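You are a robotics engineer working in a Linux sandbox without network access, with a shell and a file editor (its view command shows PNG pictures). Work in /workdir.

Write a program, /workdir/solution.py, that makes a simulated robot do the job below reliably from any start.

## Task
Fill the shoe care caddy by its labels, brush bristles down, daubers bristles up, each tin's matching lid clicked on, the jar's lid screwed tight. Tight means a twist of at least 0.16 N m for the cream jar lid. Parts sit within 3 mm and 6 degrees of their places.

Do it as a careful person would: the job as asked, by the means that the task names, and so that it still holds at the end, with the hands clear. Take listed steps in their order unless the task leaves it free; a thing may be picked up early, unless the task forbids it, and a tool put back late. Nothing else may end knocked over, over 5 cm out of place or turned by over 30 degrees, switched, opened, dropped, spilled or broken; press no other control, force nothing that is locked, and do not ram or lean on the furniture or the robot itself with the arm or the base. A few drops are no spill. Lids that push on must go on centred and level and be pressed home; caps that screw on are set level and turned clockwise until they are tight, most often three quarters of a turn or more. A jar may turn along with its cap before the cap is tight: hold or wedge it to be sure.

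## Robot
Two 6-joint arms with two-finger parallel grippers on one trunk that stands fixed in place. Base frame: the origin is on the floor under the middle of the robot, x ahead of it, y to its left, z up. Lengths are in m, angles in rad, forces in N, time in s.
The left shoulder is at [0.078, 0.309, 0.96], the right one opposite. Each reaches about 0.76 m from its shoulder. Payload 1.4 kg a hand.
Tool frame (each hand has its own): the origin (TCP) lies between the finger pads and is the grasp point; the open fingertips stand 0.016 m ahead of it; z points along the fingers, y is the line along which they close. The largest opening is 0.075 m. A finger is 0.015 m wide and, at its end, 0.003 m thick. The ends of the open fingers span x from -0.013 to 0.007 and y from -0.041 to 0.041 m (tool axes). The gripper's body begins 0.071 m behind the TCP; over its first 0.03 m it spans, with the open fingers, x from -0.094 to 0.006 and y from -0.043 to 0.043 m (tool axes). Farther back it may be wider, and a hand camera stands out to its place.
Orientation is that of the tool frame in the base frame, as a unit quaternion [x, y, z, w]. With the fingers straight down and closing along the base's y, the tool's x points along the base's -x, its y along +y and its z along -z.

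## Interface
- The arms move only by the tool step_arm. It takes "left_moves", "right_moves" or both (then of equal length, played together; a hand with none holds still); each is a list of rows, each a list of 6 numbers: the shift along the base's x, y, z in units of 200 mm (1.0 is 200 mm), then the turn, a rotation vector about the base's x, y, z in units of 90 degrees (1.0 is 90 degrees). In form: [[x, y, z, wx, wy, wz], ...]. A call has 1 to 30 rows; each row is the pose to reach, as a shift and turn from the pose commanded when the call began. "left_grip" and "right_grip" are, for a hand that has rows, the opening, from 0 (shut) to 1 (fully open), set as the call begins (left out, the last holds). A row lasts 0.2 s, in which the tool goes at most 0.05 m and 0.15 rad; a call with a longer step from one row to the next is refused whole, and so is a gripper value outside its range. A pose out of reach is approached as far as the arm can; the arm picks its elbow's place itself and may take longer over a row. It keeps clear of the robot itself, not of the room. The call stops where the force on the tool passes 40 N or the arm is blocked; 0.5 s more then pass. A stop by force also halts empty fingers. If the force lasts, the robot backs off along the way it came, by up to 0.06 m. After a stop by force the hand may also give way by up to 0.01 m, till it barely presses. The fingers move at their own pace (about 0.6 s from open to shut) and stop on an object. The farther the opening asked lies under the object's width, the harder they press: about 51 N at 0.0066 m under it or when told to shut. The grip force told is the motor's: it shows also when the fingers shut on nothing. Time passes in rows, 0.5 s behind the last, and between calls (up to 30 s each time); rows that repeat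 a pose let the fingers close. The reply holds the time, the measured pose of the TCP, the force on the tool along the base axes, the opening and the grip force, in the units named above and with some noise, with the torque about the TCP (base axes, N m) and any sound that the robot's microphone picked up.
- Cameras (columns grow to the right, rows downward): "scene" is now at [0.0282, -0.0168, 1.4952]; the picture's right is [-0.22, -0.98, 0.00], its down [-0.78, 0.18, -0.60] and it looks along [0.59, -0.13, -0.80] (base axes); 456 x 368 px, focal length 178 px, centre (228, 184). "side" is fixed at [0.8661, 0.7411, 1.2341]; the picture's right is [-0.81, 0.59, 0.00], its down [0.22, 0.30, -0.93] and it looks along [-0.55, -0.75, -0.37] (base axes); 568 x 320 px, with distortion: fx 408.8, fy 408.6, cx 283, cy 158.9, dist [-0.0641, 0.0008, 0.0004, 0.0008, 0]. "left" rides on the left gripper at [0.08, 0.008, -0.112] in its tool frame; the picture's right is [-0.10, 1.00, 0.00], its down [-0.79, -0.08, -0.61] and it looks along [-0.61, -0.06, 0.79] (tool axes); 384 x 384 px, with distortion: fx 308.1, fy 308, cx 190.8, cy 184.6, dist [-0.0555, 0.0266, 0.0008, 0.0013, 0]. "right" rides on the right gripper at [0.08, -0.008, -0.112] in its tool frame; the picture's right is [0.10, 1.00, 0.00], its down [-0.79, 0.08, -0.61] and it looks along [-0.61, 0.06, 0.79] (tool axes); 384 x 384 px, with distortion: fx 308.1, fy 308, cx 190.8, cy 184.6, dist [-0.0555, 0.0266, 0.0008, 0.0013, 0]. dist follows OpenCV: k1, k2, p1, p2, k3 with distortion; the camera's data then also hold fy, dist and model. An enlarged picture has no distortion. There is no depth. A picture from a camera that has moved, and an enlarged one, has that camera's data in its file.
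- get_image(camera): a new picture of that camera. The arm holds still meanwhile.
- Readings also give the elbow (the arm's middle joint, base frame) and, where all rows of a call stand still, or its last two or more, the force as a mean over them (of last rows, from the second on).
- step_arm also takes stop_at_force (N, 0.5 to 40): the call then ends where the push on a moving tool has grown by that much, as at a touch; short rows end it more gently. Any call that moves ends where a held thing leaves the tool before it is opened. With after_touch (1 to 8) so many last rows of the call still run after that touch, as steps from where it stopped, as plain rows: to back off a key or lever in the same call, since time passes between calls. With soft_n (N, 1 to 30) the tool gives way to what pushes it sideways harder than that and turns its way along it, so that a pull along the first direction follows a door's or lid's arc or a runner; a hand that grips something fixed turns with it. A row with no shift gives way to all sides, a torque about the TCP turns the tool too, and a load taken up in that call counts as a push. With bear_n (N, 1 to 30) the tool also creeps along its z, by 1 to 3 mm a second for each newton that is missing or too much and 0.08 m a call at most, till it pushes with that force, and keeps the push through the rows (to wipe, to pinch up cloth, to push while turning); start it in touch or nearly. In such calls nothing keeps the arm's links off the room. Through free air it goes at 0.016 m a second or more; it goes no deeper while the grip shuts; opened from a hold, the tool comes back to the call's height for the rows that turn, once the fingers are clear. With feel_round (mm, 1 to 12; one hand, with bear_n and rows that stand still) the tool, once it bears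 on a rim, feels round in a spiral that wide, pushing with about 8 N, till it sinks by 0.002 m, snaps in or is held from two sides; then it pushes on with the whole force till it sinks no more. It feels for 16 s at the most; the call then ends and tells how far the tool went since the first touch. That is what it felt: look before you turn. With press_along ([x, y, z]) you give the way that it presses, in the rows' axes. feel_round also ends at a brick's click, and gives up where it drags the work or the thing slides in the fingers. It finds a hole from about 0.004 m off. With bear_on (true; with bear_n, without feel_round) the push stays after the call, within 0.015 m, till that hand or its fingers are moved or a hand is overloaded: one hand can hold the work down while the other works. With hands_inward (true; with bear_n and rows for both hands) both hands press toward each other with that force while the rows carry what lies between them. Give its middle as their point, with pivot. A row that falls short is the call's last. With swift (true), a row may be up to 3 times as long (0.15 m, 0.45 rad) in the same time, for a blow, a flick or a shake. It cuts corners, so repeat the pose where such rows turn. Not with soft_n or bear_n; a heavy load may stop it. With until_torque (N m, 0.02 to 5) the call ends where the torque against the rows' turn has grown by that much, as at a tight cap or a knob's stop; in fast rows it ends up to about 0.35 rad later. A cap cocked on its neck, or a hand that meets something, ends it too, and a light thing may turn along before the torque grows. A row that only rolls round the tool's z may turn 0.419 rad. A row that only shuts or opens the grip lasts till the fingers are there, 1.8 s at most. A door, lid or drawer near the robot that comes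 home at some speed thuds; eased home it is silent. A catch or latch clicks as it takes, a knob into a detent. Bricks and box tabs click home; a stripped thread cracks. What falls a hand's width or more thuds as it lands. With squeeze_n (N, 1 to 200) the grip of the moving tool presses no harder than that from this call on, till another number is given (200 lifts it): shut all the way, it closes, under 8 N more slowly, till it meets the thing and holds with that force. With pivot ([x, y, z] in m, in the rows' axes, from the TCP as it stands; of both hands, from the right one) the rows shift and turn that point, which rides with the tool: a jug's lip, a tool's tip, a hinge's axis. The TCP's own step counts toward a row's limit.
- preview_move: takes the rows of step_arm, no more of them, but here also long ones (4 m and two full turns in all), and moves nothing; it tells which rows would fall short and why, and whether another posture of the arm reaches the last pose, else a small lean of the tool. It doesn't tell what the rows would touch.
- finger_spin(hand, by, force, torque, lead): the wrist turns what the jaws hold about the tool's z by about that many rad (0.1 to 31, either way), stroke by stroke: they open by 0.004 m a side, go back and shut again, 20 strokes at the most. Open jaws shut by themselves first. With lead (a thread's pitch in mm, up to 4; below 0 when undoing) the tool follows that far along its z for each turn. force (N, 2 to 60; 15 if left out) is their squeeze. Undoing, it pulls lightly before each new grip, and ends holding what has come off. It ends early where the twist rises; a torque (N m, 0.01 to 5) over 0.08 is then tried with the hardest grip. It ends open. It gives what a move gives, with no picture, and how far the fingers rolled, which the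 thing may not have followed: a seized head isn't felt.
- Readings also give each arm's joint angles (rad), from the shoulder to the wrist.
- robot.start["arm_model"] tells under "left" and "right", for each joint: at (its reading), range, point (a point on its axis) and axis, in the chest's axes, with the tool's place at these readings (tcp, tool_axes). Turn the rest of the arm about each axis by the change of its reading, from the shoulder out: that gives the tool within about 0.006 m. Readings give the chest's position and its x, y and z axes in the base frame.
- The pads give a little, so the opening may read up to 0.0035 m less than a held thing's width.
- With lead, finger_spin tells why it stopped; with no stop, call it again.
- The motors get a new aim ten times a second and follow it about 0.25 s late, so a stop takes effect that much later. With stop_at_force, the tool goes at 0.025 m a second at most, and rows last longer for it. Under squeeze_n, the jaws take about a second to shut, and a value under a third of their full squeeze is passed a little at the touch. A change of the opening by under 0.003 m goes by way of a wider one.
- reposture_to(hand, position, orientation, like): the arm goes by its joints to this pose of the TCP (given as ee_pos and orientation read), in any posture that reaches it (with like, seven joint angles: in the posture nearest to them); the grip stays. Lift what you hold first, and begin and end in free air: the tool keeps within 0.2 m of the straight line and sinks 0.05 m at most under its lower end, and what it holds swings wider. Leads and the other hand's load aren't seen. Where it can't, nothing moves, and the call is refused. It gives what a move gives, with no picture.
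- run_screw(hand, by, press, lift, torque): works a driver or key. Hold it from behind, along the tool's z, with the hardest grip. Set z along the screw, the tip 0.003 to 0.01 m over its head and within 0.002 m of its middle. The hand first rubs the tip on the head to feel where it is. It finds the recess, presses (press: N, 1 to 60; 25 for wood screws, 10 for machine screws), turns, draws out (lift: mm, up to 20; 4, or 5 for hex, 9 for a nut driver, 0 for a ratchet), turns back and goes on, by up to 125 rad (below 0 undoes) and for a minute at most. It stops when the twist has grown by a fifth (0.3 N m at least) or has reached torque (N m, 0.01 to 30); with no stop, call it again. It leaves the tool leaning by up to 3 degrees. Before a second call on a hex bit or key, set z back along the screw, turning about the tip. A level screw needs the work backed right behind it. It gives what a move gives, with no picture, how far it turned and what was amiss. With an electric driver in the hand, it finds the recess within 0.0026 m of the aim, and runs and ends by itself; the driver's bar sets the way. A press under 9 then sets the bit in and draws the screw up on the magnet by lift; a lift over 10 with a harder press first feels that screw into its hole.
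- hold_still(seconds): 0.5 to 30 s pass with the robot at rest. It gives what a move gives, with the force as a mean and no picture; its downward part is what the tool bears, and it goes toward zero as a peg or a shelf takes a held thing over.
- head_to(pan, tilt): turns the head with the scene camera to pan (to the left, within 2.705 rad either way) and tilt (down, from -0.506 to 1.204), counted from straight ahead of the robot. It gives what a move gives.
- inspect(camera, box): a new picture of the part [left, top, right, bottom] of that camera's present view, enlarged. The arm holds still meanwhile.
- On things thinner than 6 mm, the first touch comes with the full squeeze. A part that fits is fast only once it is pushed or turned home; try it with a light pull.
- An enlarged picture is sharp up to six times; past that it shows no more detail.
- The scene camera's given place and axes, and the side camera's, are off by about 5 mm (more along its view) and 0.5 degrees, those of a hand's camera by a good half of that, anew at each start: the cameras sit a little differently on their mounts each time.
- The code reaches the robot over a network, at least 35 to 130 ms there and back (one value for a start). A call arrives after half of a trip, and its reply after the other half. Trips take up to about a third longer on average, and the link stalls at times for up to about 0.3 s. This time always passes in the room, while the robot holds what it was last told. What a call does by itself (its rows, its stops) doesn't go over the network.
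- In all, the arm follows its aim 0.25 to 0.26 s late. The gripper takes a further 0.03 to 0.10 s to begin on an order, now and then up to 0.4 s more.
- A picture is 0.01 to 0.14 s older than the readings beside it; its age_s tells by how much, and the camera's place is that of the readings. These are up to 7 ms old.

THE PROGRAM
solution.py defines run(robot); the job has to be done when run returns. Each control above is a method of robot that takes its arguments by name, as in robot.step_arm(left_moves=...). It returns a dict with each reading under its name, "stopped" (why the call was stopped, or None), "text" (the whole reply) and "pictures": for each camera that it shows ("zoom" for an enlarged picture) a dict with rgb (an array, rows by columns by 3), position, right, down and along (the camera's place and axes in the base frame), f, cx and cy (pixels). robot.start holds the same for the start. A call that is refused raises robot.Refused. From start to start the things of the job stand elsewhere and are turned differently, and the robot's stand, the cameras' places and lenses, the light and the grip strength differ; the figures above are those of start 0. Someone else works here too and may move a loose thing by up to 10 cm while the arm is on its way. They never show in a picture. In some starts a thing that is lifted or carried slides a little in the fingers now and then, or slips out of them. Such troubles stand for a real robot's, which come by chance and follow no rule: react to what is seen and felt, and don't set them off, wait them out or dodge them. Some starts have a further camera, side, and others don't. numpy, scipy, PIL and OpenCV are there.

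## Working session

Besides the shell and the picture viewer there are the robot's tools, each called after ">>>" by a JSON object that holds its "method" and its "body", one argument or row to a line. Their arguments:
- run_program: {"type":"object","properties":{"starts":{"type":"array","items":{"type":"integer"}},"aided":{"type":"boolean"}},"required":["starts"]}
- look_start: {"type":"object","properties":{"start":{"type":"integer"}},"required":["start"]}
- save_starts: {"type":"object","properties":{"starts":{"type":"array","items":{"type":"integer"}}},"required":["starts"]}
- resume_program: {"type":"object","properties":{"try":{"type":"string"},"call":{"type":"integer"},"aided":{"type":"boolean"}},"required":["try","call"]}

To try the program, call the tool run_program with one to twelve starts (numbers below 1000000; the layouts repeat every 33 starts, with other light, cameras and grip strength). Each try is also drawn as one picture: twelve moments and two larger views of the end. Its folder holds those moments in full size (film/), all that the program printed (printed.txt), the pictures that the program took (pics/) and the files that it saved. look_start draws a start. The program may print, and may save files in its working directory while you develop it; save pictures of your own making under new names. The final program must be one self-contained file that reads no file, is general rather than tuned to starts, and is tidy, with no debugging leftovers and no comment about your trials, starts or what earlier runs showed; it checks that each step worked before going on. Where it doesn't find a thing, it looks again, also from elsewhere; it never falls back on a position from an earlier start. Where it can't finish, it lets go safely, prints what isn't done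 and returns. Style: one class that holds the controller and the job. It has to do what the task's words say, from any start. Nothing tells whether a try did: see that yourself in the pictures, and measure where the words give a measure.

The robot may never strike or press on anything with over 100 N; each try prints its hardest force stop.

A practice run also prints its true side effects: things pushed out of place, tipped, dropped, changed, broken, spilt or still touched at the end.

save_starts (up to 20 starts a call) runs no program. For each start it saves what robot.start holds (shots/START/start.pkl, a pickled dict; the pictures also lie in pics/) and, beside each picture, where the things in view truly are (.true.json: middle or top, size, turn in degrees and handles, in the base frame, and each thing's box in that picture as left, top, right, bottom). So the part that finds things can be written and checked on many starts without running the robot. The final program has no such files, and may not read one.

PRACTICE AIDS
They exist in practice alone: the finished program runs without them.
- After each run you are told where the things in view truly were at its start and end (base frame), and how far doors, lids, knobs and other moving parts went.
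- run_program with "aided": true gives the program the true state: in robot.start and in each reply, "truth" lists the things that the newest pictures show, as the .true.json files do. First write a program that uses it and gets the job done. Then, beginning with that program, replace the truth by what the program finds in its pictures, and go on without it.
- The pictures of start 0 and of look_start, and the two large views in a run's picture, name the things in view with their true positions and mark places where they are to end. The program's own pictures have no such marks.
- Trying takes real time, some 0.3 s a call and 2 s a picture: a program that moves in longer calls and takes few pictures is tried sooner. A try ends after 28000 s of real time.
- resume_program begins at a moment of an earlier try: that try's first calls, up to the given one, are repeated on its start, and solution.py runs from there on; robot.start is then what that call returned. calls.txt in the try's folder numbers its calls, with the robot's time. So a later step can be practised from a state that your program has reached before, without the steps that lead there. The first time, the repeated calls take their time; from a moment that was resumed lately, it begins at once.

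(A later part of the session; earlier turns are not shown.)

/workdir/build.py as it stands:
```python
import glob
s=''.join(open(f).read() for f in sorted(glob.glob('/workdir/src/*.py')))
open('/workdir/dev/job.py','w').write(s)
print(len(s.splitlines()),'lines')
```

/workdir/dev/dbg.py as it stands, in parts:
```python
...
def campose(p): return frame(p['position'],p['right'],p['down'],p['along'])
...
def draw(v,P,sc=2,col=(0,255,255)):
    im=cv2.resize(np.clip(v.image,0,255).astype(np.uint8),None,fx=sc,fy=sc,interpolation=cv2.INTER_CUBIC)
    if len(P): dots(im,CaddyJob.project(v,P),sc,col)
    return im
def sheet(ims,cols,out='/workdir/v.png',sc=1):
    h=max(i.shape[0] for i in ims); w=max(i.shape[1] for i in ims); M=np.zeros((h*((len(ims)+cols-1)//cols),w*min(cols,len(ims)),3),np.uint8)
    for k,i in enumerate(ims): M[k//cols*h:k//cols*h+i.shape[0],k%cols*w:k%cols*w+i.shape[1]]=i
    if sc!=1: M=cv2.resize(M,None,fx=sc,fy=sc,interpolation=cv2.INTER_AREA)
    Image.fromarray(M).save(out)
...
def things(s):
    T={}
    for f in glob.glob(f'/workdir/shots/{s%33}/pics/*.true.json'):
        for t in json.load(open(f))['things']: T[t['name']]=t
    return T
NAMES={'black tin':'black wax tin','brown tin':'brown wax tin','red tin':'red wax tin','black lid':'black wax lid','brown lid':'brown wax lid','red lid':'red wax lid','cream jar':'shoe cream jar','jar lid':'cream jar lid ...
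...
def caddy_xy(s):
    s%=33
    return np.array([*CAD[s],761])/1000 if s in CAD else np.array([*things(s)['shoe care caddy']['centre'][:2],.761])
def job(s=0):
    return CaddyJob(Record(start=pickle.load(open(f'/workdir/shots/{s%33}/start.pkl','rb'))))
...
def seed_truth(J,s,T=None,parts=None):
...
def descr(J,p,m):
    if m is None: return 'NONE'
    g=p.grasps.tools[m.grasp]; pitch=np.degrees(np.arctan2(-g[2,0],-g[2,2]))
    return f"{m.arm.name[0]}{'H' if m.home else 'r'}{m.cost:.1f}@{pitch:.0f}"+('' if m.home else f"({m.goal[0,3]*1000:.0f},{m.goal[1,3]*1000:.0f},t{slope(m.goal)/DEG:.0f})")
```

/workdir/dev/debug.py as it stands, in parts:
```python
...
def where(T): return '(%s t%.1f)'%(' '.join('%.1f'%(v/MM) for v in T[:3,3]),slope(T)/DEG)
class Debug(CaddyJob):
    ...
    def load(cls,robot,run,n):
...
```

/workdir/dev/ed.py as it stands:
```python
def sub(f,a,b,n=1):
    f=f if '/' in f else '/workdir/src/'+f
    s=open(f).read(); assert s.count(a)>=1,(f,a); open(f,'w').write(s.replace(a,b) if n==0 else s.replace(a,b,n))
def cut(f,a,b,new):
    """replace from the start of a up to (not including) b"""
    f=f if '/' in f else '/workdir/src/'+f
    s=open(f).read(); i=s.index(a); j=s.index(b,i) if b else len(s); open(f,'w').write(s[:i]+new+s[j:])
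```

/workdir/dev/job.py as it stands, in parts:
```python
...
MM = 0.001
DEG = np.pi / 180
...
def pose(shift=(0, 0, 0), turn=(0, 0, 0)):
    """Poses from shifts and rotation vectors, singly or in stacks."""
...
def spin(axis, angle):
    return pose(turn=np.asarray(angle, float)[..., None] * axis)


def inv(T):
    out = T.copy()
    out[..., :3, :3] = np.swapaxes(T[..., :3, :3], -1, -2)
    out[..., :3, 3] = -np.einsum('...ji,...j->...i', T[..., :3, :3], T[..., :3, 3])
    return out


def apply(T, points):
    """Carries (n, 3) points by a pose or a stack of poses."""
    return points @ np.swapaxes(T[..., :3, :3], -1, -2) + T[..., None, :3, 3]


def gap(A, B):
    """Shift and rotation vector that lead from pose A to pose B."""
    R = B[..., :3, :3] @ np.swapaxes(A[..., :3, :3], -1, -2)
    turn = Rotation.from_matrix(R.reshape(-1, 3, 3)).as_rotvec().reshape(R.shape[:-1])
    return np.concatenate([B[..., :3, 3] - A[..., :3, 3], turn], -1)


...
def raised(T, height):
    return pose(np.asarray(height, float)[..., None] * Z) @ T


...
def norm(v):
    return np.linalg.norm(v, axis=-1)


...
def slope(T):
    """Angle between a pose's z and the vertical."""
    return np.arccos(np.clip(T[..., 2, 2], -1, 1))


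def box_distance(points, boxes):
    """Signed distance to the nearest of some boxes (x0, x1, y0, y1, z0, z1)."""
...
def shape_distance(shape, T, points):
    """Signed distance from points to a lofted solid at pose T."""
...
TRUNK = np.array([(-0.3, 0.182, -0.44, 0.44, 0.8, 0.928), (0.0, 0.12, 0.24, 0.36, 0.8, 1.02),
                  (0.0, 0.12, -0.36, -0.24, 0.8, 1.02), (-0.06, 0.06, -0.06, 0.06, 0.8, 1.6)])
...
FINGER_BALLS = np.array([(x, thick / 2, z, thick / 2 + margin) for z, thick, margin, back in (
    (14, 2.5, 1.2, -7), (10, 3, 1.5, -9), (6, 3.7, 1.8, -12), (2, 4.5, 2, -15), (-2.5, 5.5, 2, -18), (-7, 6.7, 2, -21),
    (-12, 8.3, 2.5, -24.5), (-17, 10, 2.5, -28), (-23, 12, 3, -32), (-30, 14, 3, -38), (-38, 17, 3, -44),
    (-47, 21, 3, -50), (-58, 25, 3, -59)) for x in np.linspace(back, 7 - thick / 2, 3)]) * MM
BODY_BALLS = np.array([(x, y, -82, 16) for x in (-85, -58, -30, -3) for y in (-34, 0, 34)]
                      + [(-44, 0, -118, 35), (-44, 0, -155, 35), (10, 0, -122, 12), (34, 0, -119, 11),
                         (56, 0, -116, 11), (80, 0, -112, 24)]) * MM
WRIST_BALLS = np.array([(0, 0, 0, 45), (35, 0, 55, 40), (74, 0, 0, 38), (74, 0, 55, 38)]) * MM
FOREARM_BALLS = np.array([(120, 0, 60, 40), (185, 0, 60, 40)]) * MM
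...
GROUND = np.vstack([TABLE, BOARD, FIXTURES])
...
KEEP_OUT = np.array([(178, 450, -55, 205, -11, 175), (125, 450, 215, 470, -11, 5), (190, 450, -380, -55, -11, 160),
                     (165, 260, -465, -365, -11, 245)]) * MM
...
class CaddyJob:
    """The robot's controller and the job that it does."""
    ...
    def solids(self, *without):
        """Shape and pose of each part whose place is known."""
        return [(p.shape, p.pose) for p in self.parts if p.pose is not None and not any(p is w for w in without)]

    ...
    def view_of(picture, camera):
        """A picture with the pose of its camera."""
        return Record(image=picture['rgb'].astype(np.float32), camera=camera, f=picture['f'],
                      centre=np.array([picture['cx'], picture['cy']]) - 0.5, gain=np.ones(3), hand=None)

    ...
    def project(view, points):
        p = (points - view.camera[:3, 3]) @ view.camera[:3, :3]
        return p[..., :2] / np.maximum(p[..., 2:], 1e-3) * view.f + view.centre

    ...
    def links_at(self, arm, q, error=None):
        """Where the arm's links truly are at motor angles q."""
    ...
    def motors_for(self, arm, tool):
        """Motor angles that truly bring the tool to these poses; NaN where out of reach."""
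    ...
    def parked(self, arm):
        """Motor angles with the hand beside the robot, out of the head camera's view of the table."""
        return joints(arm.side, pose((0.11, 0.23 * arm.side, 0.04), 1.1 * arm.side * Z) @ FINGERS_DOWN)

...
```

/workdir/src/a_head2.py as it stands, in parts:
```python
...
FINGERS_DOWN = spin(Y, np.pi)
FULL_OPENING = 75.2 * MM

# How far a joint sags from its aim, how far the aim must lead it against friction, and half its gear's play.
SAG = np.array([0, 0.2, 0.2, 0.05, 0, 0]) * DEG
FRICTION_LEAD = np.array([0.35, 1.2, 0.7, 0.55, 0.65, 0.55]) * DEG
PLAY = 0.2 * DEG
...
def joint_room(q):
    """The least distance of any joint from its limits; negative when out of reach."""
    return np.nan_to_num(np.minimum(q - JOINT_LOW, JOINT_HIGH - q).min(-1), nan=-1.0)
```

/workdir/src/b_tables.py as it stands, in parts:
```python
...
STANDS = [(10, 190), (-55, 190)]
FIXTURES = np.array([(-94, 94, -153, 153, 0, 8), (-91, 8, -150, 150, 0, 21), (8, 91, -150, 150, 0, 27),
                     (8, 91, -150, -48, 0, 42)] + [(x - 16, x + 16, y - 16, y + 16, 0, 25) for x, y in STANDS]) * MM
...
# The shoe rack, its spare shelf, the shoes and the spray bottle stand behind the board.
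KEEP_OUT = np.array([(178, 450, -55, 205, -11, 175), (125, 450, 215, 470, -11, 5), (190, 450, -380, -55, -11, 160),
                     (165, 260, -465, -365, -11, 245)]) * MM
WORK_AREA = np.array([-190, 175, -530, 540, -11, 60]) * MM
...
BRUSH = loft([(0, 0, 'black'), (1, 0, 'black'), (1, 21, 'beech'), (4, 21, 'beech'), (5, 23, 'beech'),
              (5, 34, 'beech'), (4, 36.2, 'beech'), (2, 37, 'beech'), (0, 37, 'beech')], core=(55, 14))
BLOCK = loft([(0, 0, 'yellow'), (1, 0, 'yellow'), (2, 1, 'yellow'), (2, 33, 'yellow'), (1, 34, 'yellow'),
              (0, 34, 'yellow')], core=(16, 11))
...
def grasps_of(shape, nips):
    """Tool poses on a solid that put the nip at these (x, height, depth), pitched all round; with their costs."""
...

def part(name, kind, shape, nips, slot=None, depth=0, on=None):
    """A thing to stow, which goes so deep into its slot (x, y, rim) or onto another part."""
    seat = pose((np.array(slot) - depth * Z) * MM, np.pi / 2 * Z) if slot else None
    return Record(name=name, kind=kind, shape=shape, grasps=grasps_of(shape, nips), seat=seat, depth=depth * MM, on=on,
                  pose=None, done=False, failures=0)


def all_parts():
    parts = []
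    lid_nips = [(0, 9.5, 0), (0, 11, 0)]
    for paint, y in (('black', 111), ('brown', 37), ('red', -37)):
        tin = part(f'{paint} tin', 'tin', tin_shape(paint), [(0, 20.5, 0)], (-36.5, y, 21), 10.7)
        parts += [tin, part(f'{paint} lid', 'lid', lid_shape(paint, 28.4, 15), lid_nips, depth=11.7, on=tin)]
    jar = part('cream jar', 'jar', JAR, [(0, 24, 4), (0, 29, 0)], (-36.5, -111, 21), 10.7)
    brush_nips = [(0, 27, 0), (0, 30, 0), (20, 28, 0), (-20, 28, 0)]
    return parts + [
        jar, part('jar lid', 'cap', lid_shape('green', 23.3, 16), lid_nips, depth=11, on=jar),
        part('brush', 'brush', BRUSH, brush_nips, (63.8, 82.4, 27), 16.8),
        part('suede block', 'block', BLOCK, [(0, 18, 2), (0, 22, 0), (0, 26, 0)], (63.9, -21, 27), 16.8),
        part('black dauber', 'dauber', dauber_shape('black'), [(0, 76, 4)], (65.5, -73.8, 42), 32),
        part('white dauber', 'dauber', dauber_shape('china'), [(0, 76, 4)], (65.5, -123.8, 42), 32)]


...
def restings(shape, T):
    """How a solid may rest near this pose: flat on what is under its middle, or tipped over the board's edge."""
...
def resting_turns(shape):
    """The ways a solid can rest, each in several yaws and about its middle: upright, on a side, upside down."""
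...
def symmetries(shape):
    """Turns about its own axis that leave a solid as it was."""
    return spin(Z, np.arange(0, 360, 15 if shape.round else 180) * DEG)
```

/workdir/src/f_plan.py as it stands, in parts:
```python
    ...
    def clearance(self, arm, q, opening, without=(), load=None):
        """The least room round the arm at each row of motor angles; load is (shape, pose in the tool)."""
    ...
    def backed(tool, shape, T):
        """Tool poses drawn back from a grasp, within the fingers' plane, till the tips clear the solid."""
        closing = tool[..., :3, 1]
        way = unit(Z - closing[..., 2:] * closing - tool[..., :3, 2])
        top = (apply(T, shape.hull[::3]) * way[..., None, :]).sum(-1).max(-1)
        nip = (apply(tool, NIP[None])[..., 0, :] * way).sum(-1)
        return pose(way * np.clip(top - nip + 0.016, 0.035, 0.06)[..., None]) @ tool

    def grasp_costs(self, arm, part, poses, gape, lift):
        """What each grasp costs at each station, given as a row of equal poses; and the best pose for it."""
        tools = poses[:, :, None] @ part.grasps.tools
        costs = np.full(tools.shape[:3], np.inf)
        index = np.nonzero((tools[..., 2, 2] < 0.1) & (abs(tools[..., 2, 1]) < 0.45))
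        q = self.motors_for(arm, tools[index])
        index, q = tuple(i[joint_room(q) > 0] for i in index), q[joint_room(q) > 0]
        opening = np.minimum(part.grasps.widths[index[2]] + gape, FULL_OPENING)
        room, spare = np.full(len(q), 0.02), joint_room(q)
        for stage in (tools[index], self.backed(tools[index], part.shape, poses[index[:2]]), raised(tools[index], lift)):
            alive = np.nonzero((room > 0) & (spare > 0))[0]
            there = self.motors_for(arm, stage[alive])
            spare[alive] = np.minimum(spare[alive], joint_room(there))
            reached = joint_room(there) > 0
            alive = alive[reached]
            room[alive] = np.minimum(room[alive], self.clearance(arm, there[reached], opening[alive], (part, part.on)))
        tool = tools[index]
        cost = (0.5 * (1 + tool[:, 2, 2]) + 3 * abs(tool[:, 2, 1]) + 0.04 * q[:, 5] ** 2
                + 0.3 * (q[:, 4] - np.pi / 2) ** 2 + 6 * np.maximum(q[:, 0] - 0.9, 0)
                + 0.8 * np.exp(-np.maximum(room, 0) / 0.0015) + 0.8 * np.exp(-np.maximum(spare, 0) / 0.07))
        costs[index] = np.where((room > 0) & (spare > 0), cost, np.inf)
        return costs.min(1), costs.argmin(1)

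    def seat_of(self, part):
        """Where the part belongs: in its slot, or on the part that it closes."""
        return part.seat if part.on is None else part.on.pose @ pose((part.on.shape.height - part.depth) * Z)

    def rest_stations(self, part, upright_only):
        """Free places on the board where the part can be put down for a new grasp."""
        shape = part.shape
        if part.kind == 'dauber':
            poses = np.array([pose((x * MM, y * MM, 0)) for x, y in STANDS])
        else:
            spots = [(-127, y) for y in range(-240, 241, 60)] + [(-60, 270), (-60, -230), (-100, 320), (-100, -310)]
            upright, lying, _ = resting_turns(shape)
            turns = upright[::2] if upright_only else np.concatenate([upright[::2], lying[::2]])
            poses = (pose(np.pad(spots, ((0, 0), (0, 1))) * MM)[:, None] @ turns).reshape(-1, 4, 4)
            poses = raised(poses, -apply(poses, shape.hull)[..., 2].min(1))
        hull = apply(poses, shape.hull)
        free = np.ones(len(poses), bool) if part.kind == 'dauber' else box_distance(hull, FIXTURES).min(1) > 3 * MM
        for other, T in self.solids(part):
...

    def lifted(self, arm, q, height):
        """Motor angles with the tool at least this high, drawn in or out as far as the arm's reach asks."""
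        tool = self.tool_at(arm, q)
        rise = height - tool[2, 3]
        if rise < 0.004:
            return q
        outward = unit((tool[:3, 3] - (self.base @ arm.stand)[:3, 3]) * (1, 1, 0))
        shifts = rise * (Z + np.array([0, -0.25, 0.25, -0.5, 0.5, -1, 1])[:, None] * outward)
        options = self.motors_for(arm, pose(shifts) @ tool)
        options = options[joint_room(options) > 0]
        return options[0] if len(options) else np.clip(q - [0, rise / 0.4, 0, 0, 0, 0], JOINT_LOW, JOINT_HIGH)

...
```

```bash
cd /workdir; cat > dev/t12.py <<'E'
from dbg import *
for s in map(int,sys.argv[2:]):
    T=things(s); t=T[NAMES[sys.argv[1]]]; print(s,'caddy',caddy_xy(s)[:2],'rel',((np.array(t['centre'])-caddy_xy(s))*1000).round(),'tilt',t['tilt'],'yaw',t['yaw'])
E
python dev/t12.py brush 0 1 2 14 13 20; python dev/t12.py 'suede block' 0 1 14 5 10 19 27 13 18 21; python dev/t12.py 'brown lid' 3 10 15 21 24 27 28; python - <<'E'
import sys; sys.path.insert(0,'dev')
from dbg import *
for k,t in things(13).items(): print(k,((np.array(t.get('centre',t.get('top',[0,0,0])))-caddy_xy(13))*1000).round(),t.get('size'),t.get('yaw'))
E
```

```text
0 caddy [ 0.54 -0.2 ] rel [  47. -325.   18.] tilt 0 yaw 173.0
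1 caddy [ 0.54 -0.05] rel [  45. -315.   18.] tilt 0 yaw 0.0
2 caddy [ 0.48 -0.15] rel [  67. -346.   18.] tilt 0 yaw -110.0
14 caddy [0.54 0.  ] rel [  78. -375.   18.] tilt 0 yaw 79.0
13 caddy [0.48 0.  ] rel [  45. -315.   18.] tilt 0 yaw 0.0
20 caddy [0.48 0.  ] rel [  45. -315.   18.] tilt 0 yaw 0.0
0 caddy [ 0.54 -0.2 ] rel [-126. -140.   17.] tilt 0 yaw -85.0
1 caddy [ 0.54 -0.05] rel [ -11. -384.   17.] tilt 0 yaw -116.0
14 caddy [0.54 0.  ] rel [-166. -207.   12.] tilt 24 yaw -48.0
5 caddy [ 0.39 -0.1 ] rel [131. -33.   6.] tilt 0 yaw 100.0
10 caddy [ 0.39 -0.05] rel [133.   7.   6.] tilt 0 yaw 170.0
19 caddy [ 0.39 -0.05] rel [133. -95.  11.] tilt 19 yaw -43.0
27 caddy [0.39 0.  ] rel [133.  69.   6.] tilt 0 yaw 7.0
13 caddy [0.48 0.  ] rel [152.  89.   2.] tilt 90 yaw -95.0
18 caddy [ 0.43 -0.05] rel [151.  23.   2.] tilt 90 yaw -67.0
21 caddy [ 0.39 -0.1 ] rel [151.   1.   2.] tilt 90 yaw -122.0
3 caddy [ 0.39 -0.15] rel [-166. -170.    4.] tilt 16 yaw -163.0
10 caddy [ 0.39 -0.05] rel [-163. -182.    5.] tilt 17 yaw 71.0
15 caddy [ 0.39 -0.15] rel [-161. -299.    5.] tilt 19 yaw -69.0
21 caddy [ 0.39 -0.1 ] rel [-157. -235.    7.] tilt 22 yaw 43.0
24 caddy [ 0.39 -0.05] rel [-162. -242.    5.] tilt 18 yaw -58.0
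27 caddy [0.39 0.  ] rel [-163. -235.    5.] tilt 18 yaw -13.0
28 caddy [ 0.39 -0.05] rel [-164. -159.    4.] tilt 17 yaw 167.0
black wax tin [-95. 255.  14.] [0.055, 0.055, 0.027] -90.0
brown wax tin [ -3. 437.   3.] [0.055, 0.055, 0.027] 100.0
red wax tin [ 40. 232.  14.] [0.055, 0.055, 0.027] -42.0
shoe cream jar [ 65. 345.  26.] [0.045, 0.045, 0.052] -90.0
horsehair brush [  45. -315.   18.] [0.12, 0.038, 0.037] 0.0
suede block [152.  89.   2.] [0.036, 0.026, 0.034] -95.0
black dauber [-29. 213.  50.] [0.025, 0.025, 0.1] 174.0
white dauber [-80. 193.  50.] [0.025, 0.025, 0.1] -92.0
black wax lid [  60. -235.    8.] [0.057, 0.057, 0.015] -90.0
brown wax lid [-160. -199.    5.] [0.057, 0.057, 0.015] 156.0
red wax lid [-146. -349.    8.] [0.057, 0.057, 0.015] 109.0
cream jar lid [-131.  361.    8.] [0.046, 0.046, 0.016] 38.0
shoe care work board [-20.   0.   7.] [0.82, 0.265, 0.036] -90.0
shoe care caddy [ 0.  0. 21.] [0.306, 0.188, 0.042] -90.0
lower side post [249. 192.  71.] [0.008, 0.077, 0.159] -88.0
```

```bash
cd /workdir; ls shots/13/pics shots/21/pics shots/18/pics| head -40 | tr '\n' ' '; python - <<'E'
import sys; sys.path.insert(0,'dev')
from dbg import *
ims=[]
for s in (13,18,21):
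    v=pickle.load(open(f'dev/over/{s}.pkl','rb')); v.image=v.image.astype(np.float32)
    P=np.array([(x,y,z) for x in (178,) for y in np.linspace(-55,205,27) for z in (-11,175)]+[(178,y,z) for y in (-55,205) for z in np.linspace(-11,175,20)])*MM
    im=draw(v,P,2); c=CaddyJob.project(v,np.array([[.16,.07,.06]]))[0]*2
    ims.append(im[:420,max(int(c[0]-330),0):int(c[0]+330)])
sheet(ims,2)
E
```

```text
shots/13/pics: 000_left.json 000_left.png 000_left.true.json 000_right.json 000_right.png 000_right.true.json 000_scene.json 000_scene.png 000_scene.true.json 000_side.json 000_side.png 000_side.true.json  shots/18/pics: 000_left.json 000_left.png 000_left.true.json 000_right.json 000_right.png 000_right.true.json 000_scene.json 000_scene.png 000_scene.true.json 000_side.json 000_side.png 000_side.true.json  shots/21/pics: 000_left.json 000_left.png 000_left.true.json 000_right.json 000_right.png 000_right.true.json 000_scene.json 000_scene.png 000_scene.true.json 000_side.json 000_side.png 
```

View /workdir/v.png

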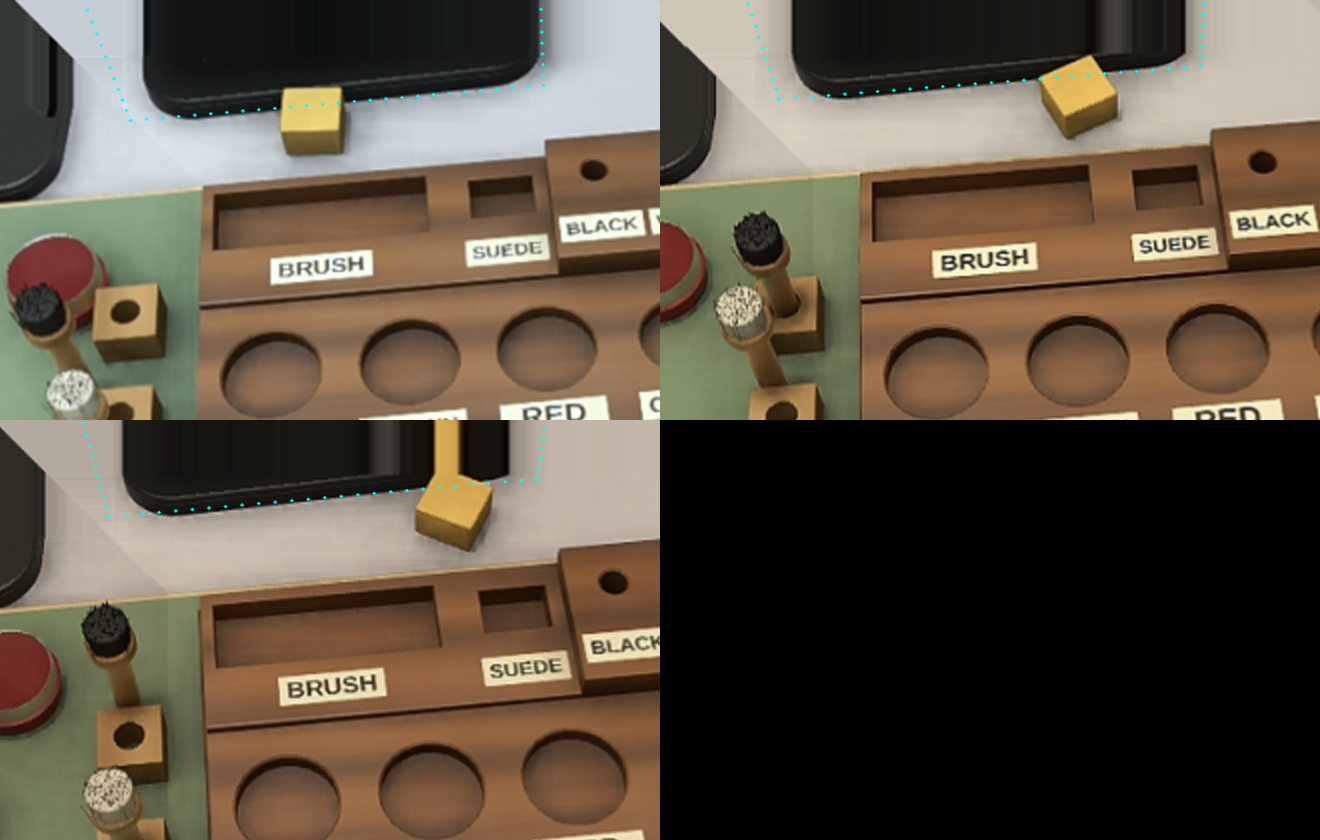

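```bash
cd /workdir; python - <<'E'
import sys; sys.path.insert(0,'dev')
from dbg import *
ims=[]
for s,cam,sc in ((13,'side',3),(21,'side',3),(13,'scene',5),(21,'scene',5)):
    st=pickle.load(open(f'shots/{s}/start.pkl','rb')); p=st['pictures'][cam]
    v=CaddyJob.view_of(p,pose(-caddy_xy(s))@campose(p))
    P=np.array([(x,y,z) for x in (180,) for y in np.linspace(-45,195,13) for z in (-11,175)]+[(180,y,z) for y in (-45,195) for z in np.linspace(-11,175,10)])*MM
    im=draw(v,P,sc); c=CaddyJob.project(v,np.array([[.22,.07,.08]]))[0]*sc
    ims.append(im[max(int(c[1]-230),0):int(c[1]+230),max(int(c[0]-330),0):int(c[0]+330)])
sheet(ims,2)
E
```

```text
(no output)
```

View /workdir/v.png

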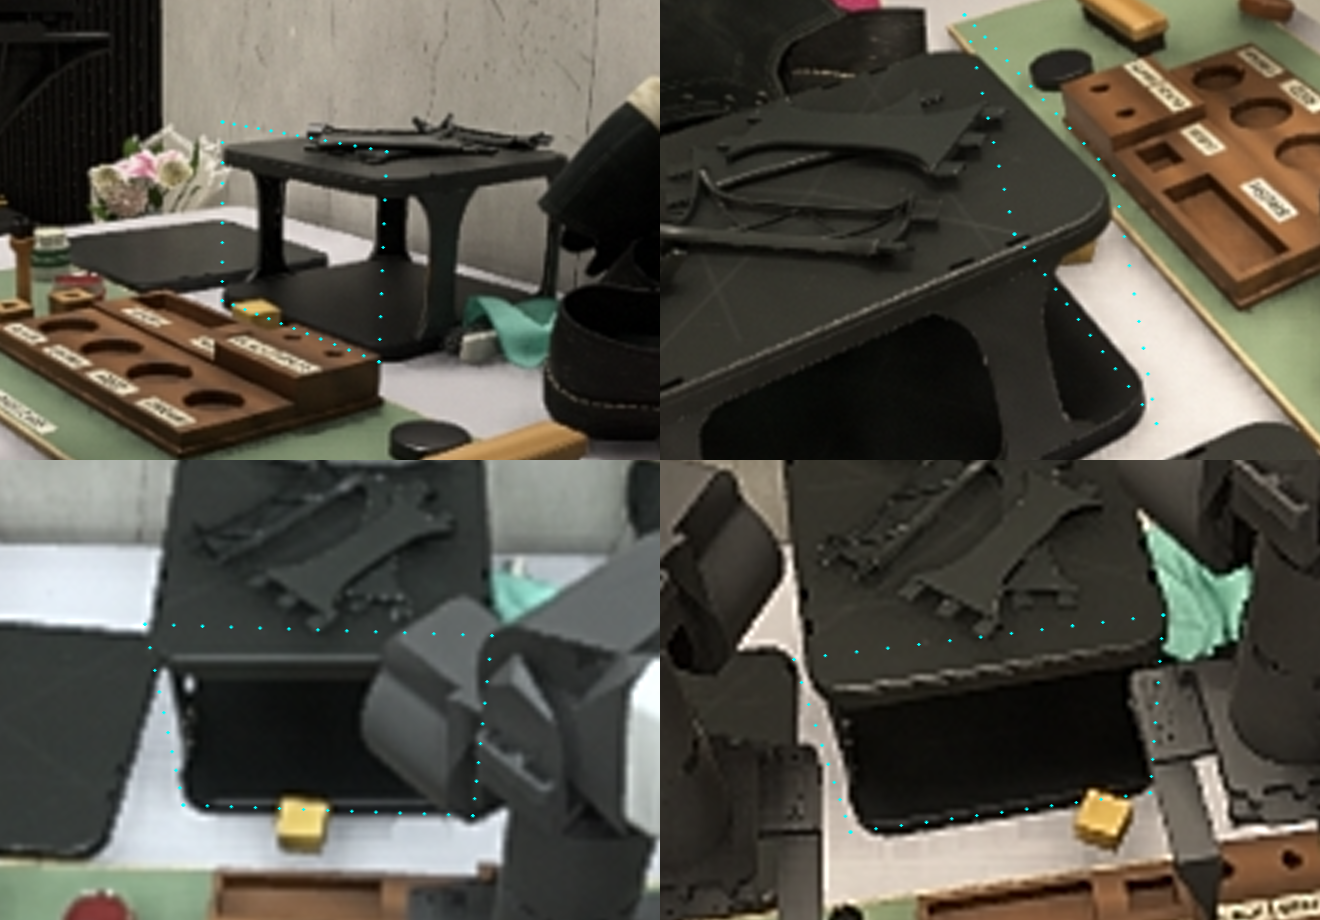

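```bash
cd /workdir; python - <<'E'
import sys; sys.path.insert(0,'dev')
from dbg import *
import collections
D=collections.defaultdict(list)
for s in range(33):
    for k,t in things(s).items():
        if k not in NAMES.values(): D[k].append((*((np.array(t['centre'])-caddy_xy(s))*1000).round(),t['yaw'],*np.array(t['size'])*1000))
for k,v in D.items():
    v=np.array(v); print(k,len(v),v.min(0)[:4],v.max(0)[:4],v[0,4:])
E
```

```text
Traceback (most recent call last):
  File "<stdin>", line 7, in <module>
KeyError: 'yaw'
```

```bash
cd /workdir; python - <<'E'
import sys; sys.path.insert(0,'dev')
from dbg import *
import collections
D=collections.defaultdict(list)
for s in range(33):
    for k,t in things(s).items():
        if k not in NAMES.values() and 'centre' in t: D[k].append((*((np.array(t['centre'])-caddy_xy(s))*1000).round(),t.get('yaw',0),*np.array(t.get('size',[0,0,0]))*1000))
for k,v in D.items():
    v=np.array(v); print(k,len(v),v.min(0)[:4],v.max(0)[:4],v[0,4:])
E
```

```text
shoe care work board 29 [-20.   0.   7. -90.] [-20.   0.   7. -90.] [820. 265.  36.]
shoe care caddy 28 [  0.   0.  21. -90.] [  0.   0.  21. -90.] [306. 188.  42.]
loose side post 6 [ 276.   45.  165. -112.] [ 276.   45.  165. -112.] [  8.  77. 159.]
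lower side post 15 [249. -50.  71. -88.] [256. 192.  71. -88.] [  8.  77. 159.]
spray trigger 9 [ 237. -412.  187.    0.] [ 238. -411.  187.    0.] [0. 0. 0.]
shoe cleaner spray bottle 9 [ 211. -414.  111. -174.] [ 211. -414.  111. -174.] [ 99.  50. 245.]
spare rack shelf 2 [255. 362.  -3. -94.] [255. 362.  -3. -94.] [252. 262.  17.]
```

```bash
cd /workdir; PYTHONPATH=dev python - <<'E'
from ed import *
sub('src/b_tables.py','''KEEP_OUT = np.array([(178, 450, -55, 205, -11, 175), (125, 450, 215, 470, -11, 5), (190, 450, -380, -55, -11, 160),
                     (165, 260, -465, -365, -11, 245)]) * MM''',
'''KEEP_OUT = np.array([(177, 450, -58, 202, -11, 6), (177, 450, -58, 202, 128, 156), (205, 450, -58, 202, 0, 190),
                     (118, 450, 222, 500, -11, 7), (195, 450, -380, -58, -11, 160),
                     (158, 265, -450, -378, -11, 240)]) * MM''')
sub('src/b_tables.py','''def part(name, kind, shape, nips, slot=None, depth=0, on=None):
    """A thing to stow, which goes so deep into its slot (x, y, rim) or onto another part."""
    seat = pose((np.array(slot) - depth * Z) * MM, np.pi / 2 * Z) if slot else None
    return Record(name=name, kind=kind, shape=shape, grasps=grasps_of(shape, nips), seat=seat, depth=depth * MM, on=on,
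                  pose=None, done=False, failures=0)


def all_parts():
    parts = []
''','''def part(name, kind, shape, nips, slot=None, depth=0, on=None):
    """A thing to stow, which goes so deep into its slot (x, y, rim) or onto another part."""
    seat = pose((np.array(slot) - depth * Z) * MM, np.pi / 2 * Z) if slot else None
    grasps = grasps_of(shape, nips)
    return Record(name=name, kind=kind, shape=shape, grasps=grasps, seat=seat, depth=depth * MM, on=on,
                  pose=None, done=False, moves=0, penalty=np.zeros((2, len(grasps.costs))))


def all_parts():
    """The parts in the order in which they least hinder one another."""
    parts = [part('suede block', 'block', BLOCK, [(0, 18, 2), (0, 23, 0), (0, 28, 0), (0, 20, -6)], (63.9, -21, 27), 16.8),
             part('brush', 'brush', BRUSH, [(0, 27, 0), (0, 30, 0), (20, 28, 0), (-20, 28, 0)], (63.8, 82.4, 27), 16.8)]
''')
sub('src/b_tables.py','''    brush_nips = [(0, 27, 0), (0, 30, 0), (20, 28, 0), (-20, 28, 0)]
''','')
sub('src/b_tables.py','''        part('brush', 'brush', BRUSH, brush_nips, (63.8, 82.4, 27), 16.8),
        part('suede block', 'block', BLOCK, [(0, 18, 2), (0, 22, 0), (0, 26, 0)], (63.9, -21, 27), 16.8),
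''','')
sub('src/b_tables.py','''    return spin(Z, np.arange(0, 360, 15 if shape.round else 180) * DEG)
''','''    return spin(Z, np.arange(0, 360, 15 if shape.round else 180) * DEG)


def leanings(part, height, most):
    """Tilts about the brush's length, at some height, that take the hand beyond the reach of a level grasp."""
    angles = np.array([0, -4, 4, -7, 7, -10, 10, -13, 13] if part.kind == 'brush' else [0])
    return pose(height * Z, angles[abs(angles) <= most, None] * DEG * X) @ pose(-height * Z)
''')
cut('src/f_plan.py','    def grasp_costs','    def lifted','''    def grasp_costs(self, arm, part, poses, gape, lift):
        """What each grasp costs at each of the part's poses; infinite where it collides or is out of reach."""
        tools = poses[..., None, :, :] @ part.grasps.tools
        costs = np.full(tools.shape[:-2], np.inf)
        index = np.nonzero((tools[..., 2, 2] < 0.1) & (abs(tools[..., 2, 1]) < 0.45))
        q = self.motors_for(arm, tools[index])
        index, q = tuple(i[joint_room(q) > 0] for i in index), q[joint_room(q) > 0]
        tool = tools[index]
        opening = np.minimum(part.grasps.widths[index[-1]] + gape, FULL_OPENING)
        room, spare = np.full(len(q), 0.02), joint_room(q)
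        for stage in (tool, self.backed(tool, part.shape, poses[index[:-1]]), raised(tool, lift)):
            alive = np.nonzero((room > -GRAZE) & (spare > 0))[0]
            there = self.motors_for(arm, stage[alive])
            spare[alive] = np.minimum(spare[alive], joint_room(there))
            reached = joint_room(there) > 0
            alive = alive[reached]
            room[alive] = np.minimum(room[alive], self.clearance(arm, there[reached], opening[alive], (part, part.on)))
        cost = (0.5 * (1 + tool[:, 2, 2]) + 3 * abs(tool[:, 2, 1]) + 0.04 * q[:, 5] ** 2
                + 0.3 * (q[:, 4] - np.pi / 2) ** 2 + 6 * np.maximum(q[:, 0] - 0.9, 0)
                + 0.8 * np.exp(-np.maximum(room, -GRAZE) / 0.0015) + 0.8 * np.exp(-np.maximum(spare, 0) / 0.07))
        costs[index] = np.where((room > -GRAZE) & (spare > 0), cost, np.inf)
        return costs

    def home_costs(self, arm, part, seats):
        """Grasp costs at the part's place; a cap's hold for a whole stroke, with the wrist over the fingertips."""
        costs = self.grasp_costs(arm, part, seats, 0.006, part.depth + 0.016)
        if part.kind == 'cap':
            askew = abs(part.grasps.tools[:, 2, 0] + 0.24)
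            costs = np.max([np.roll(costs, k, 0) for k in range(round(STROKE / (15 * DEG)) + 1)], 0)
            costs += np.where(askew < 0.45, 2 * askew, np.inf)
        return costs

    def seat_of(self, part):
        """Where the part belongs: in its slot, or on the part that it closes."""
        return part.seat if part.on is None else part.on.seat @ pose((part.on.shape.height - part.depth) * Z)

    def rest_stations(self, part, lying):
        """Free places on the board where the part can be put down for a new grasp."""
        shape = part.shape
        if part.kind == 'dauber':
            poses = np.array([pose((x * MM, y * MM, 0)) for x, y in STANDS])
        else:
            spots = [(-127, y) for y in range(-240, 241, 60)] + [(-60, 270), (-60, -230), (-100, 320), (-100, -310),
                                                                 (20, -220), (20, 290)]
            turns = np.concatenate([turns[::2] for turns in resting_turns(shape)[:1 + lying]])
            poses = (pose(np.pad(spots, ((0, 0), (0, 1))) * MM)[:, None] @ turns).reshape(-1, 4, 4)
            poses = raised(poses, -apply(poses, shape.hull)[..., 2].min(1))
        hull = apply(poses, shape.hull)
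        free = np.ones(len(poses), bool) if part.kind == 'dauber' else box_distance(hull, FIXTURES).min(1) > 3 * MM
        for other, T in self.solids(part):
            free &= shape_distance(other, T, hull).min(1) > 0.012
        return poses[free]

    def plan(self, part):
        """The first move of the cheapest way to bring the part home, directly or by putting it down on the way."""
        same, shape = symmetries(part.shape), part.shape
        lift = 0.03 if part.kind == 'dauber' else 0.015
        leans = leanings(part, 0.028, 13)
        starts = (part.pose @ same[:, None] @ leans).reshape(-1, 4, 4)
        seats = (self.seat_of(part) @ same[:, None] @ leanings(part, 0.005, 10)).reshape(-1, 4, 4)
        homes = np.array([self.home_costs(arm, part, seats) for arm in self.arms])
        home = homes.min(1) + part.penalty
        if part.on is not None and self.seated(part):
            a, g = np.unravel_index(home.argmin(), home.shape)
            seat = seats[homes[a, :, g].argmin()]
            return self.move(part, home[a, g], a, g, seat, leans[0], seat, home=True)
        takes = np.array([self.grasp_costs(arm, part, starts, 0.016, lift) for arm in self.arms])
        take = takes.min(1) + part.grasps.costs + part.penalty

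        def first_move(onward, goals, home):
            a, s, g = np.unravel_index(np.argmin(take[:, None] + onward), onward.shape)
            turn, lean = divmod(takes[a, :, g].argmin(), len(leans))
            return self.move(part, take[a, g] + onward[a, s, g], a, g, part.pose @ same[turn], leans[lean],
                             goals(a, s, g), home)

        best = first_move(homes, lambda a, s, g: seats[s], True)
        for lying in (False, True) if part.kind in ('block', 'jar') else (False,):
            if best and (lying or best.cost < 2.2) or not (np.isfinite(take).any() and np.isfinite(home).any()):
                break
            stations = self.rest_stations(part, lying)[:, None] @ same
            if not len(stations):
                continue
            tips = np.array([0] if part.kind == 'dauber' else [0, -10, 10, -18, 18] if part.on else [0, -12, 12])
            drops = np.concatenate([stations @ spin(Y, tip * DEG) for tip in tips], 1)
            drops = raised(drops, -apply(drops, shape.hull)[..., 2].min(-1))
            drop = np.array([self.grasp_costs(arm, part, drops, 0.012, lift) for arm in self.arms])
            again = drop[:, :, :len(same)].min(2) + part.grasps.costs
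            drop += np.repeat(0.05 * abs(tips), len(same))[:, None]
            onward = home
            for _ in range(3):
                via = drop.min(2) + (again + onward[:, None]).min((0, 2))[:, None] + 1.0
                onward = np.minimum(home, via.min(1))
            relay = first_move(via, lambda a, s, g: drops[s, drop[a, s, :, g].argmin()], False)
            if relay and not (best and best.cost < relay.cost):
                best = relay
        return best

    def move(self, part, cost, a, g, start, lean, goal, home):
        """One carrying of a part: by which arm and grasp, from where and with what lean, to where."""
        if np.isfinite(cost):
            return Record(part=part, cost=cost, arm=self.arms[a], grasp=part.grasps.tools[g],
                          width=part.grasps.widths[g], start=start, lean=lean, goal=goal, home=home)

    def seated(self, part, sideways=2.5 * MM, height=2.8 * MM, tilt=5 * DEG):
        """Whether the part lies at its place."""
        if part.pose is None:
            return False
        seats = self.seat_of(part) @ symmetries(part.shape)
        miss = gap(seats, part.pose)
        return bool(norm(miss[0, :2]) < sideways and abs(miss[0, 2]) < height and slope(part.pose) < tilt
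                    and (part.shape.round or abs(miss[:, 5]).min() < tilt))

''')
sub('src/a_head2.py','''FULL_OPENING = 75.2 * MM
''','''FULL_OPENING = 75.2 * MM
# How far into the margins below a grasp may go when there is no other, and how far one stroke turns a cap.
GRAZE = 2.5 * MM
STROKE = 150 * DEG
''')
sub('dev/dbg.py',"g=p.grasps.tools[m.grasp]; pitch","g=m.grasp; pitch")
sub('dev/dbg.py',"""@{pitch:.0f}"+(""","""@{pitch:.0f}"+(f"L{slope(m.lean)/DEG:.0f}" if slope(m.lean)>.01 else '')+(f"l{slope(m.goal)/DEG:.0f}" if m.home and slope(m.goal)>.01 else '')+(""")
E
python build.py
cat > dev/t7.py <<'E'
from dbg import *
import multiprocessing as mp
S=[int(a) for a in sys.argv[1:]] or range(33)
def one(s):
    J=job(s); J.base=pose(-caddy_xy(s)); seed_truth(J,s); t0=time.time(); line=''
    for a in J.arms: a.q=J.parked(a)
    todo=list(J.parts)
    for rnd in range(2):
      for p in list(todo):
        if p.on is not None and not p.on.done: continue
        L=[]
        for k in range(4):
            m=J.plan(p); L.append(descr(J,p,m))
            if m is None: break
            p.pose=J.seat_of(p) if m.home else restings(p.shape,m.goal)[0] if p.kind!='dauber' else m.goal
            if m.home: p.done=True; todo.remove(p); break
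        if len(L)>(2 if p.kind=='cap' else 1) or m is None or m.cost>2: line+=f" {p.name}:"+'>'.join(L)+';'
    return ' '.join(map(str,(s,'%.0fs'%(time.time()-t0),line,'LEFT' if todo else '',[p.name for p in todo] or '')))
with mp.Pool(2) as P:
    for l in P.imap(one,S): print(l,flush=True)
E
OMP_NUM_THREADS=1 timeout 570 python dev/t7.py | cut -c1-260
```

```text
1474 lines
0 9s   
1 9s  brush:rr2.6@20(-127,-180,t0)>lH1.4@50l4;  
2 9s   
3 12s  brown lid:rr2.8@-50(-127,-240,t10)>rH0.1@0;  
4 9s   
5 12s  suede block:rH2.3@30;  
6 9s   
7 1s  jar lid:rH2.1@-10;  
8 8s  suede block:lH2.2@50;  
9 9s   
10 13s  brown lid:rr2.5@-50(-127,-240,t10)>rH0.1@0;  
11 10s   
12 10s   
13 33s  suede block:lr7.9@130(-115,-48,t90)>rr2.8@-40(-100,-310,t0)>rH0.9@40;  
14 20s  suede block:lH3.5@40; brush:rr2.8@20L10(-127,120,t0)>lH1.0@-20l7; cream jar:lr3.0@80(-127,-60,t12)>rH0.1@10;  
15 11s  brown lid:rr2.4@-50(-127,-240,t10)>rH0.1@0;  
16 9s   
17 9s   
18 10s  suede block:NONE; suede block:NONE; LEFT ['suede block']
19 13s  suede block:rr4.9@60(-100,-310,t12)>rH0.4@0;  
20 9s   
21 13s  suede block:NONE; brown lid:rr2.2@-50(-127,-240,t10)>rH0.1@0; suede block:NONE; LEFT ['suede block']
22 9s   
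23 10s   
24 13s  brown lid:rr2.2@-50(-127,-240,t10)>rH0.1@0;  
25 10s   
26 1s  jar lid:rH2.1@40;  
27 6s  brown lid:rr2.2@-50(-127,-240,t10)>rH0.1@0;  
28 12s  black tin:lr2.5@-50(-127,240,t12)>lH0.1@0; brown lid:rr5.0@-50(-127,-240,t10)>rH0.1@0; jar lid:lr4.8@-60(-60,270,t18)>rH2.1@30;  
29 13s  cream jar:lr2.2@-50(-127,240,t0)>rH0.1@0;  
30 11s  suede block:NONE; brown lid:rr2.3@-50(-127,-240,t10)>rH0.1@0; suede block:NONE; LEFT ['suede block']
31 9s   
32 1s   
```

```bash
cd /workdir; cat > dev/t8.py <<'E'
from dbg import *
s=int(sys.argv[1]); J=job(s); J.base=pose(-caddy_xy(s)); seed_truth(J,s)
for a in J.arms: a.q=J.parked(a)
p=[p for p in J.parts if p.name==sys.argv[2]][0]; home='home' in sys.argv
def worst(arm,q,op):
    _,el,wr,_,tool=J.links_at(arm,q); f=FINGER_BALLS[:,:3]+op/2*Y; out=[]
    for n,T,P,B in (('fin',tool,f,FINGER_BALLS),('fin',tool,f*(1,-1,1),FINGER_BALLS),('body',tool,BODY_BALLS[:,:3],BODY_BALLS),('wrist',wr,WRIST_BALLS[:,:3],WRIST_BALLS),('fore',el,FOREARM_BALLS[:,:3],FOREARM_BALLS)):
        c=apply(T,P)
        D=[('trunk',box_distance(apply(inv(J.base),c),TRUNK))]+[('G%d'%i,box_distance(c,[b])) for i,b in enumerate(GROUND)]+[('K%d'%i,box_distance(c,[b])) for i,b in enumerate(KEEP_OUT)]+[(o.name,shape_distance(o.shape,o.pose,c)) for o in J.parts if o is not p and o is not p.on]
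        for m,d in D:
            k=(d-B[:,3]).argmin(); out.append(((d-B[:,3])[k]/MM,f'{n}({B[k,0]/MM:.0f},{B[k,2]/MM:.0f})-{m}'))
    return min(out)
poses=(J.seat_of(p) if home else p.pose)@symmetries(p.shape); R=[]
for arm in J.arms:
  for P in poses:
    for g,G in enumerate(p.grasps.tools):
        t=P@G
        if t[2,2]>.1 or abs(t[2,1])>.45: continue
        Q=[J.motors_for(arm,x) for x in (t,J.backed(t,p.shape,P),raised(t,.015))]
        if min(joint_room(q) for q in Q)<=0: continue
        op=min(p.grasps.widths[g]+(.006 if home else .016),FULL_OPENING)
        r=J.clearance(arm,np.array(Q),op,(p,p.on)).min()
        R.append((r,arm,g,t,Q,op))
R.sort(key=lambda x:-x[0]); seen=set()
for r,arm,g,t,Q,op in R:
    key=(arm.name,round(np.degrees(np.arcsin(-t[2,0]))/5),round(np.degrees(np.arctan2(t[0,1],t[1,1]))/30))
    if key in seen: continue
    seen.add(key); print(arm.name[0],'g',g,'w%.0f pitch %.0f yaw %.0f'%(p.grasps.widths[g]/MM,np.degrees(np.arcsin(-t[2,0])),-np.degrees(np.arctan2(t[0,1],t[1,1]))),*['%.1f %s'%worst(arm,q,op) for q in Q])
    if len(seen)>=int(([a[1:] for a in sys.argv if a[0]=='-']+[4])[0]): break
E
for s in 13 18 21 19 30; do echo == $s; python dev/t8.py $s 'suede block'; done; echo 14; python dev/t8.py 14 'suede block' home;  echo 28; python dev/t8.py 28 'brown lid';python dev/t8.py 28 'jar lid'; python dev/t12.py 'suede block' 30; python dev/t12.py 'jar lid' 28
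```

```text
== 13
l g 257 w36 pitch 40 yaw -5 -1.9 body(80,-112)-G4 15.2 body(-85,-82)-K1 2.0 body(-85,-82)-K1
l g 184 w36 pitch 50 yaw -5 -31.6 body(80,-112)-G4 4.8 body(80,-112)-G4 -16.6 body(80,-112)-G4
l g 255 w36 pitch 60 yaw -5 -27.2 body(80,-112)-G1 -17.9 body(80,-112)-G3 -28.4 body(80,-112)-G3
== 18
r g 257 w36 pitch 40 yaw 23 -7.1 body(-85,-82)-K1 5.9 body(-85,-82)-K1 -7.1 body(-85,-82)-K1
r g 256 w36 pitch 50 yaw 23 -27.7 body(80,-112)-G4 -7.7 body(80,-112)-G5 -12.7 body(80,-112)-G4
l g 256 w36 pitch 50 yaw 23 -27.7 body(80,-112)-G4 -7.7 body(80,-112)-G5 -12.7 body(80,-112)-G4
r g 255 w36 pitch 60 yaw 23 -27.2 body(80,-112)-G1 -17.9 body(80,-112)-G3 -29.9 body(80,-112)-G4
== 21
r g 283 w36 pitch -40 yaw 148 -22.3 fin(-44,-38)-G4 8.8 fin(-28,-17)-G4 -8.1 fin(-38,-30)-G4
r g 257 w36 pitch 40 yaw -32 -11.5 body(-85,-82)-K1 0.6 fin(-59,-58)-K1 -11.5 body(-85,-82)-K1
l g 257 w36 pitch 40 yaw -32 -11.5 body(-85,-82)-K1 0.6 fin(-59,-58)-K1 -11.5 body(-85,-82)-K1
r g 282 w36 pitch -30 yaw 148 -12.4 fin(-38,-30)-G4 17.0 fin(-24,-12)-G4 -1.0 body(80,-112)-K1
== 19
r g 192 w36 pitch 45 yaw 45 3.5 fin(1,-23)-G5 9.8 body(-85,-82)-K4 4.6 body(-85,-82)-K4
r g 191 w36 pitch 54 yaw 45 -2.6 body(80,-112)-G1 16.2 fin(5,2)-G5 9.4 fin(3,-12)-G5
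r g 227 w26 pitch 54 yaw -41 -31.6 body(80,-112)-G4 -1.5 body(80,-112)-G4 -16.6 body(80,-112)-G4
l g 227 w26 pitch 54 yaw -41 -31.6 body(80,-112)-G4 -1.5 body(80,-112)-G4 -16.6 body(80,-112)-G4
== 30
r g 132 w36 pitch -39 yaw -42 -7.4 body(-85,-82)-G3 6.8 body(80,-112)-trunk -3.4 body(80,-112)-trunk
l g 96 w26 pitch -39 yaw 42 -7.4 body(-85,-82)-G3 7.0 body(80,-112)-trunk -3.4 body(80,-112)-trunk
l g 226 w26 pitch 56 yaw -138 -32.3 body(80,-112)-G3 -8.3 body(80,-112)-G3 -21.7 body(80,-112)-G3
l g 25 w26 pitch -48 yaw 42 -22.0 body(-85,-82)-G3 -6.4 body(-85,-82)-G3 -16.0 body(-85,-82)-G3
14
r g 194 w36 pitch 40 yaw -0 -0.5 fin(5,2)-G5 20.8 fin(6,14)-G5 4.4 fin(6,14)-G5
l g 194 w36 pitch 40 yaw -0 -0.5 fin(5,2)-G5 20.8 fin(6,14)-G5 4.4 fin(6,14)-G5
r g 193 w36 pitch 50 yaw -0 -1.3 fin(4,-2)-G5 19.3 fin(6,14)-G5 4.1 fin(6,14)-G5
l g 193 w36 pitch 50 yaw -0 -1.3 fin(4,-2)-G5 19.3 fin(6,14)-G5 4.1 fin(6,14)-G5
28
r g 59 w57 pitch -37 yaw -42 -1.6 fin(-38,-30)-G1 10.8 body(80,-112)-trunk 2.5 body(80,-112)-trunk
r g 59 w57 pitch -33 yaw -12 -4.7 fin(-44,-38)-G3 26.1 body(80,-112)-trunk 9.9 fin(-44,-38)-G3
r g 60 w57 pitch -43 yaw -12 -16.0 fin(-59,-58)-G3 15.6 body(-85,-82)-G3 -2.5 body(-85,-82)-G3
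r g 24 w57 pitch -46 yaw -42 -16.1 body(-85,-82)-G1 2.5 body(-85,-82)-red lid -1.1 body(-85,-82)-G1
l g 60 w47 pitch -32 yaw -4 1.7 fin(-9,10)-G1 31.8 body(80,-112)-trunk 15.5 fin(-7,14)-G1
l g 61 w47 pitch -42 yaw -4 0.6 fin(-12,6)-G1 31.9 fin(-7,14)-G1 15.2 fin(-7,14)-G1
r g 47 w47 pitch 44 yaw 148 0.6 fin(-2,-38)-black tin 9.0 body(-85,-82)-trunk 1.5 body(-85,-82)-trunk
l g 60 w47 pitch -33 yaw -18 -0.5 fin(-15,2)-G1 18.5 wrist(74,55)-black dauber 14.0 fin(-12,6)-G1
30 caddy [ 0.39 -0.1 ] rel [-165.   25.   13.] tilt 26 yaw 45.0
28 caddy [ 0.39 -0.05] rel [-157.  325.    7.] tilt 28 yaw -5.0/workdir/dev/t8.py:26: RuntimeWarning: invalid value encountered in arcsin
  key=(arm.name,round(np.degrees(np.arcsin(-t[2,0]))/5),round(np.degrees(np.arctan2(t[0,1],t[1,1]))/30))
Traceback (most recent call last):
  File "/workdir/dev/t8.py", line 26, in <module>
    key=(arm.name,round(np.degrees(np.arcsin(-t[2,0]))/5),round(np.degrees(np.arctan2(t[0,1],t[1,1]))/30))
                  ~~~~~^^^^^^^^^^^^^^^^^^^^^^^^^^^^^^^^^^
ValueError: cannot convert float NaN to integer
```

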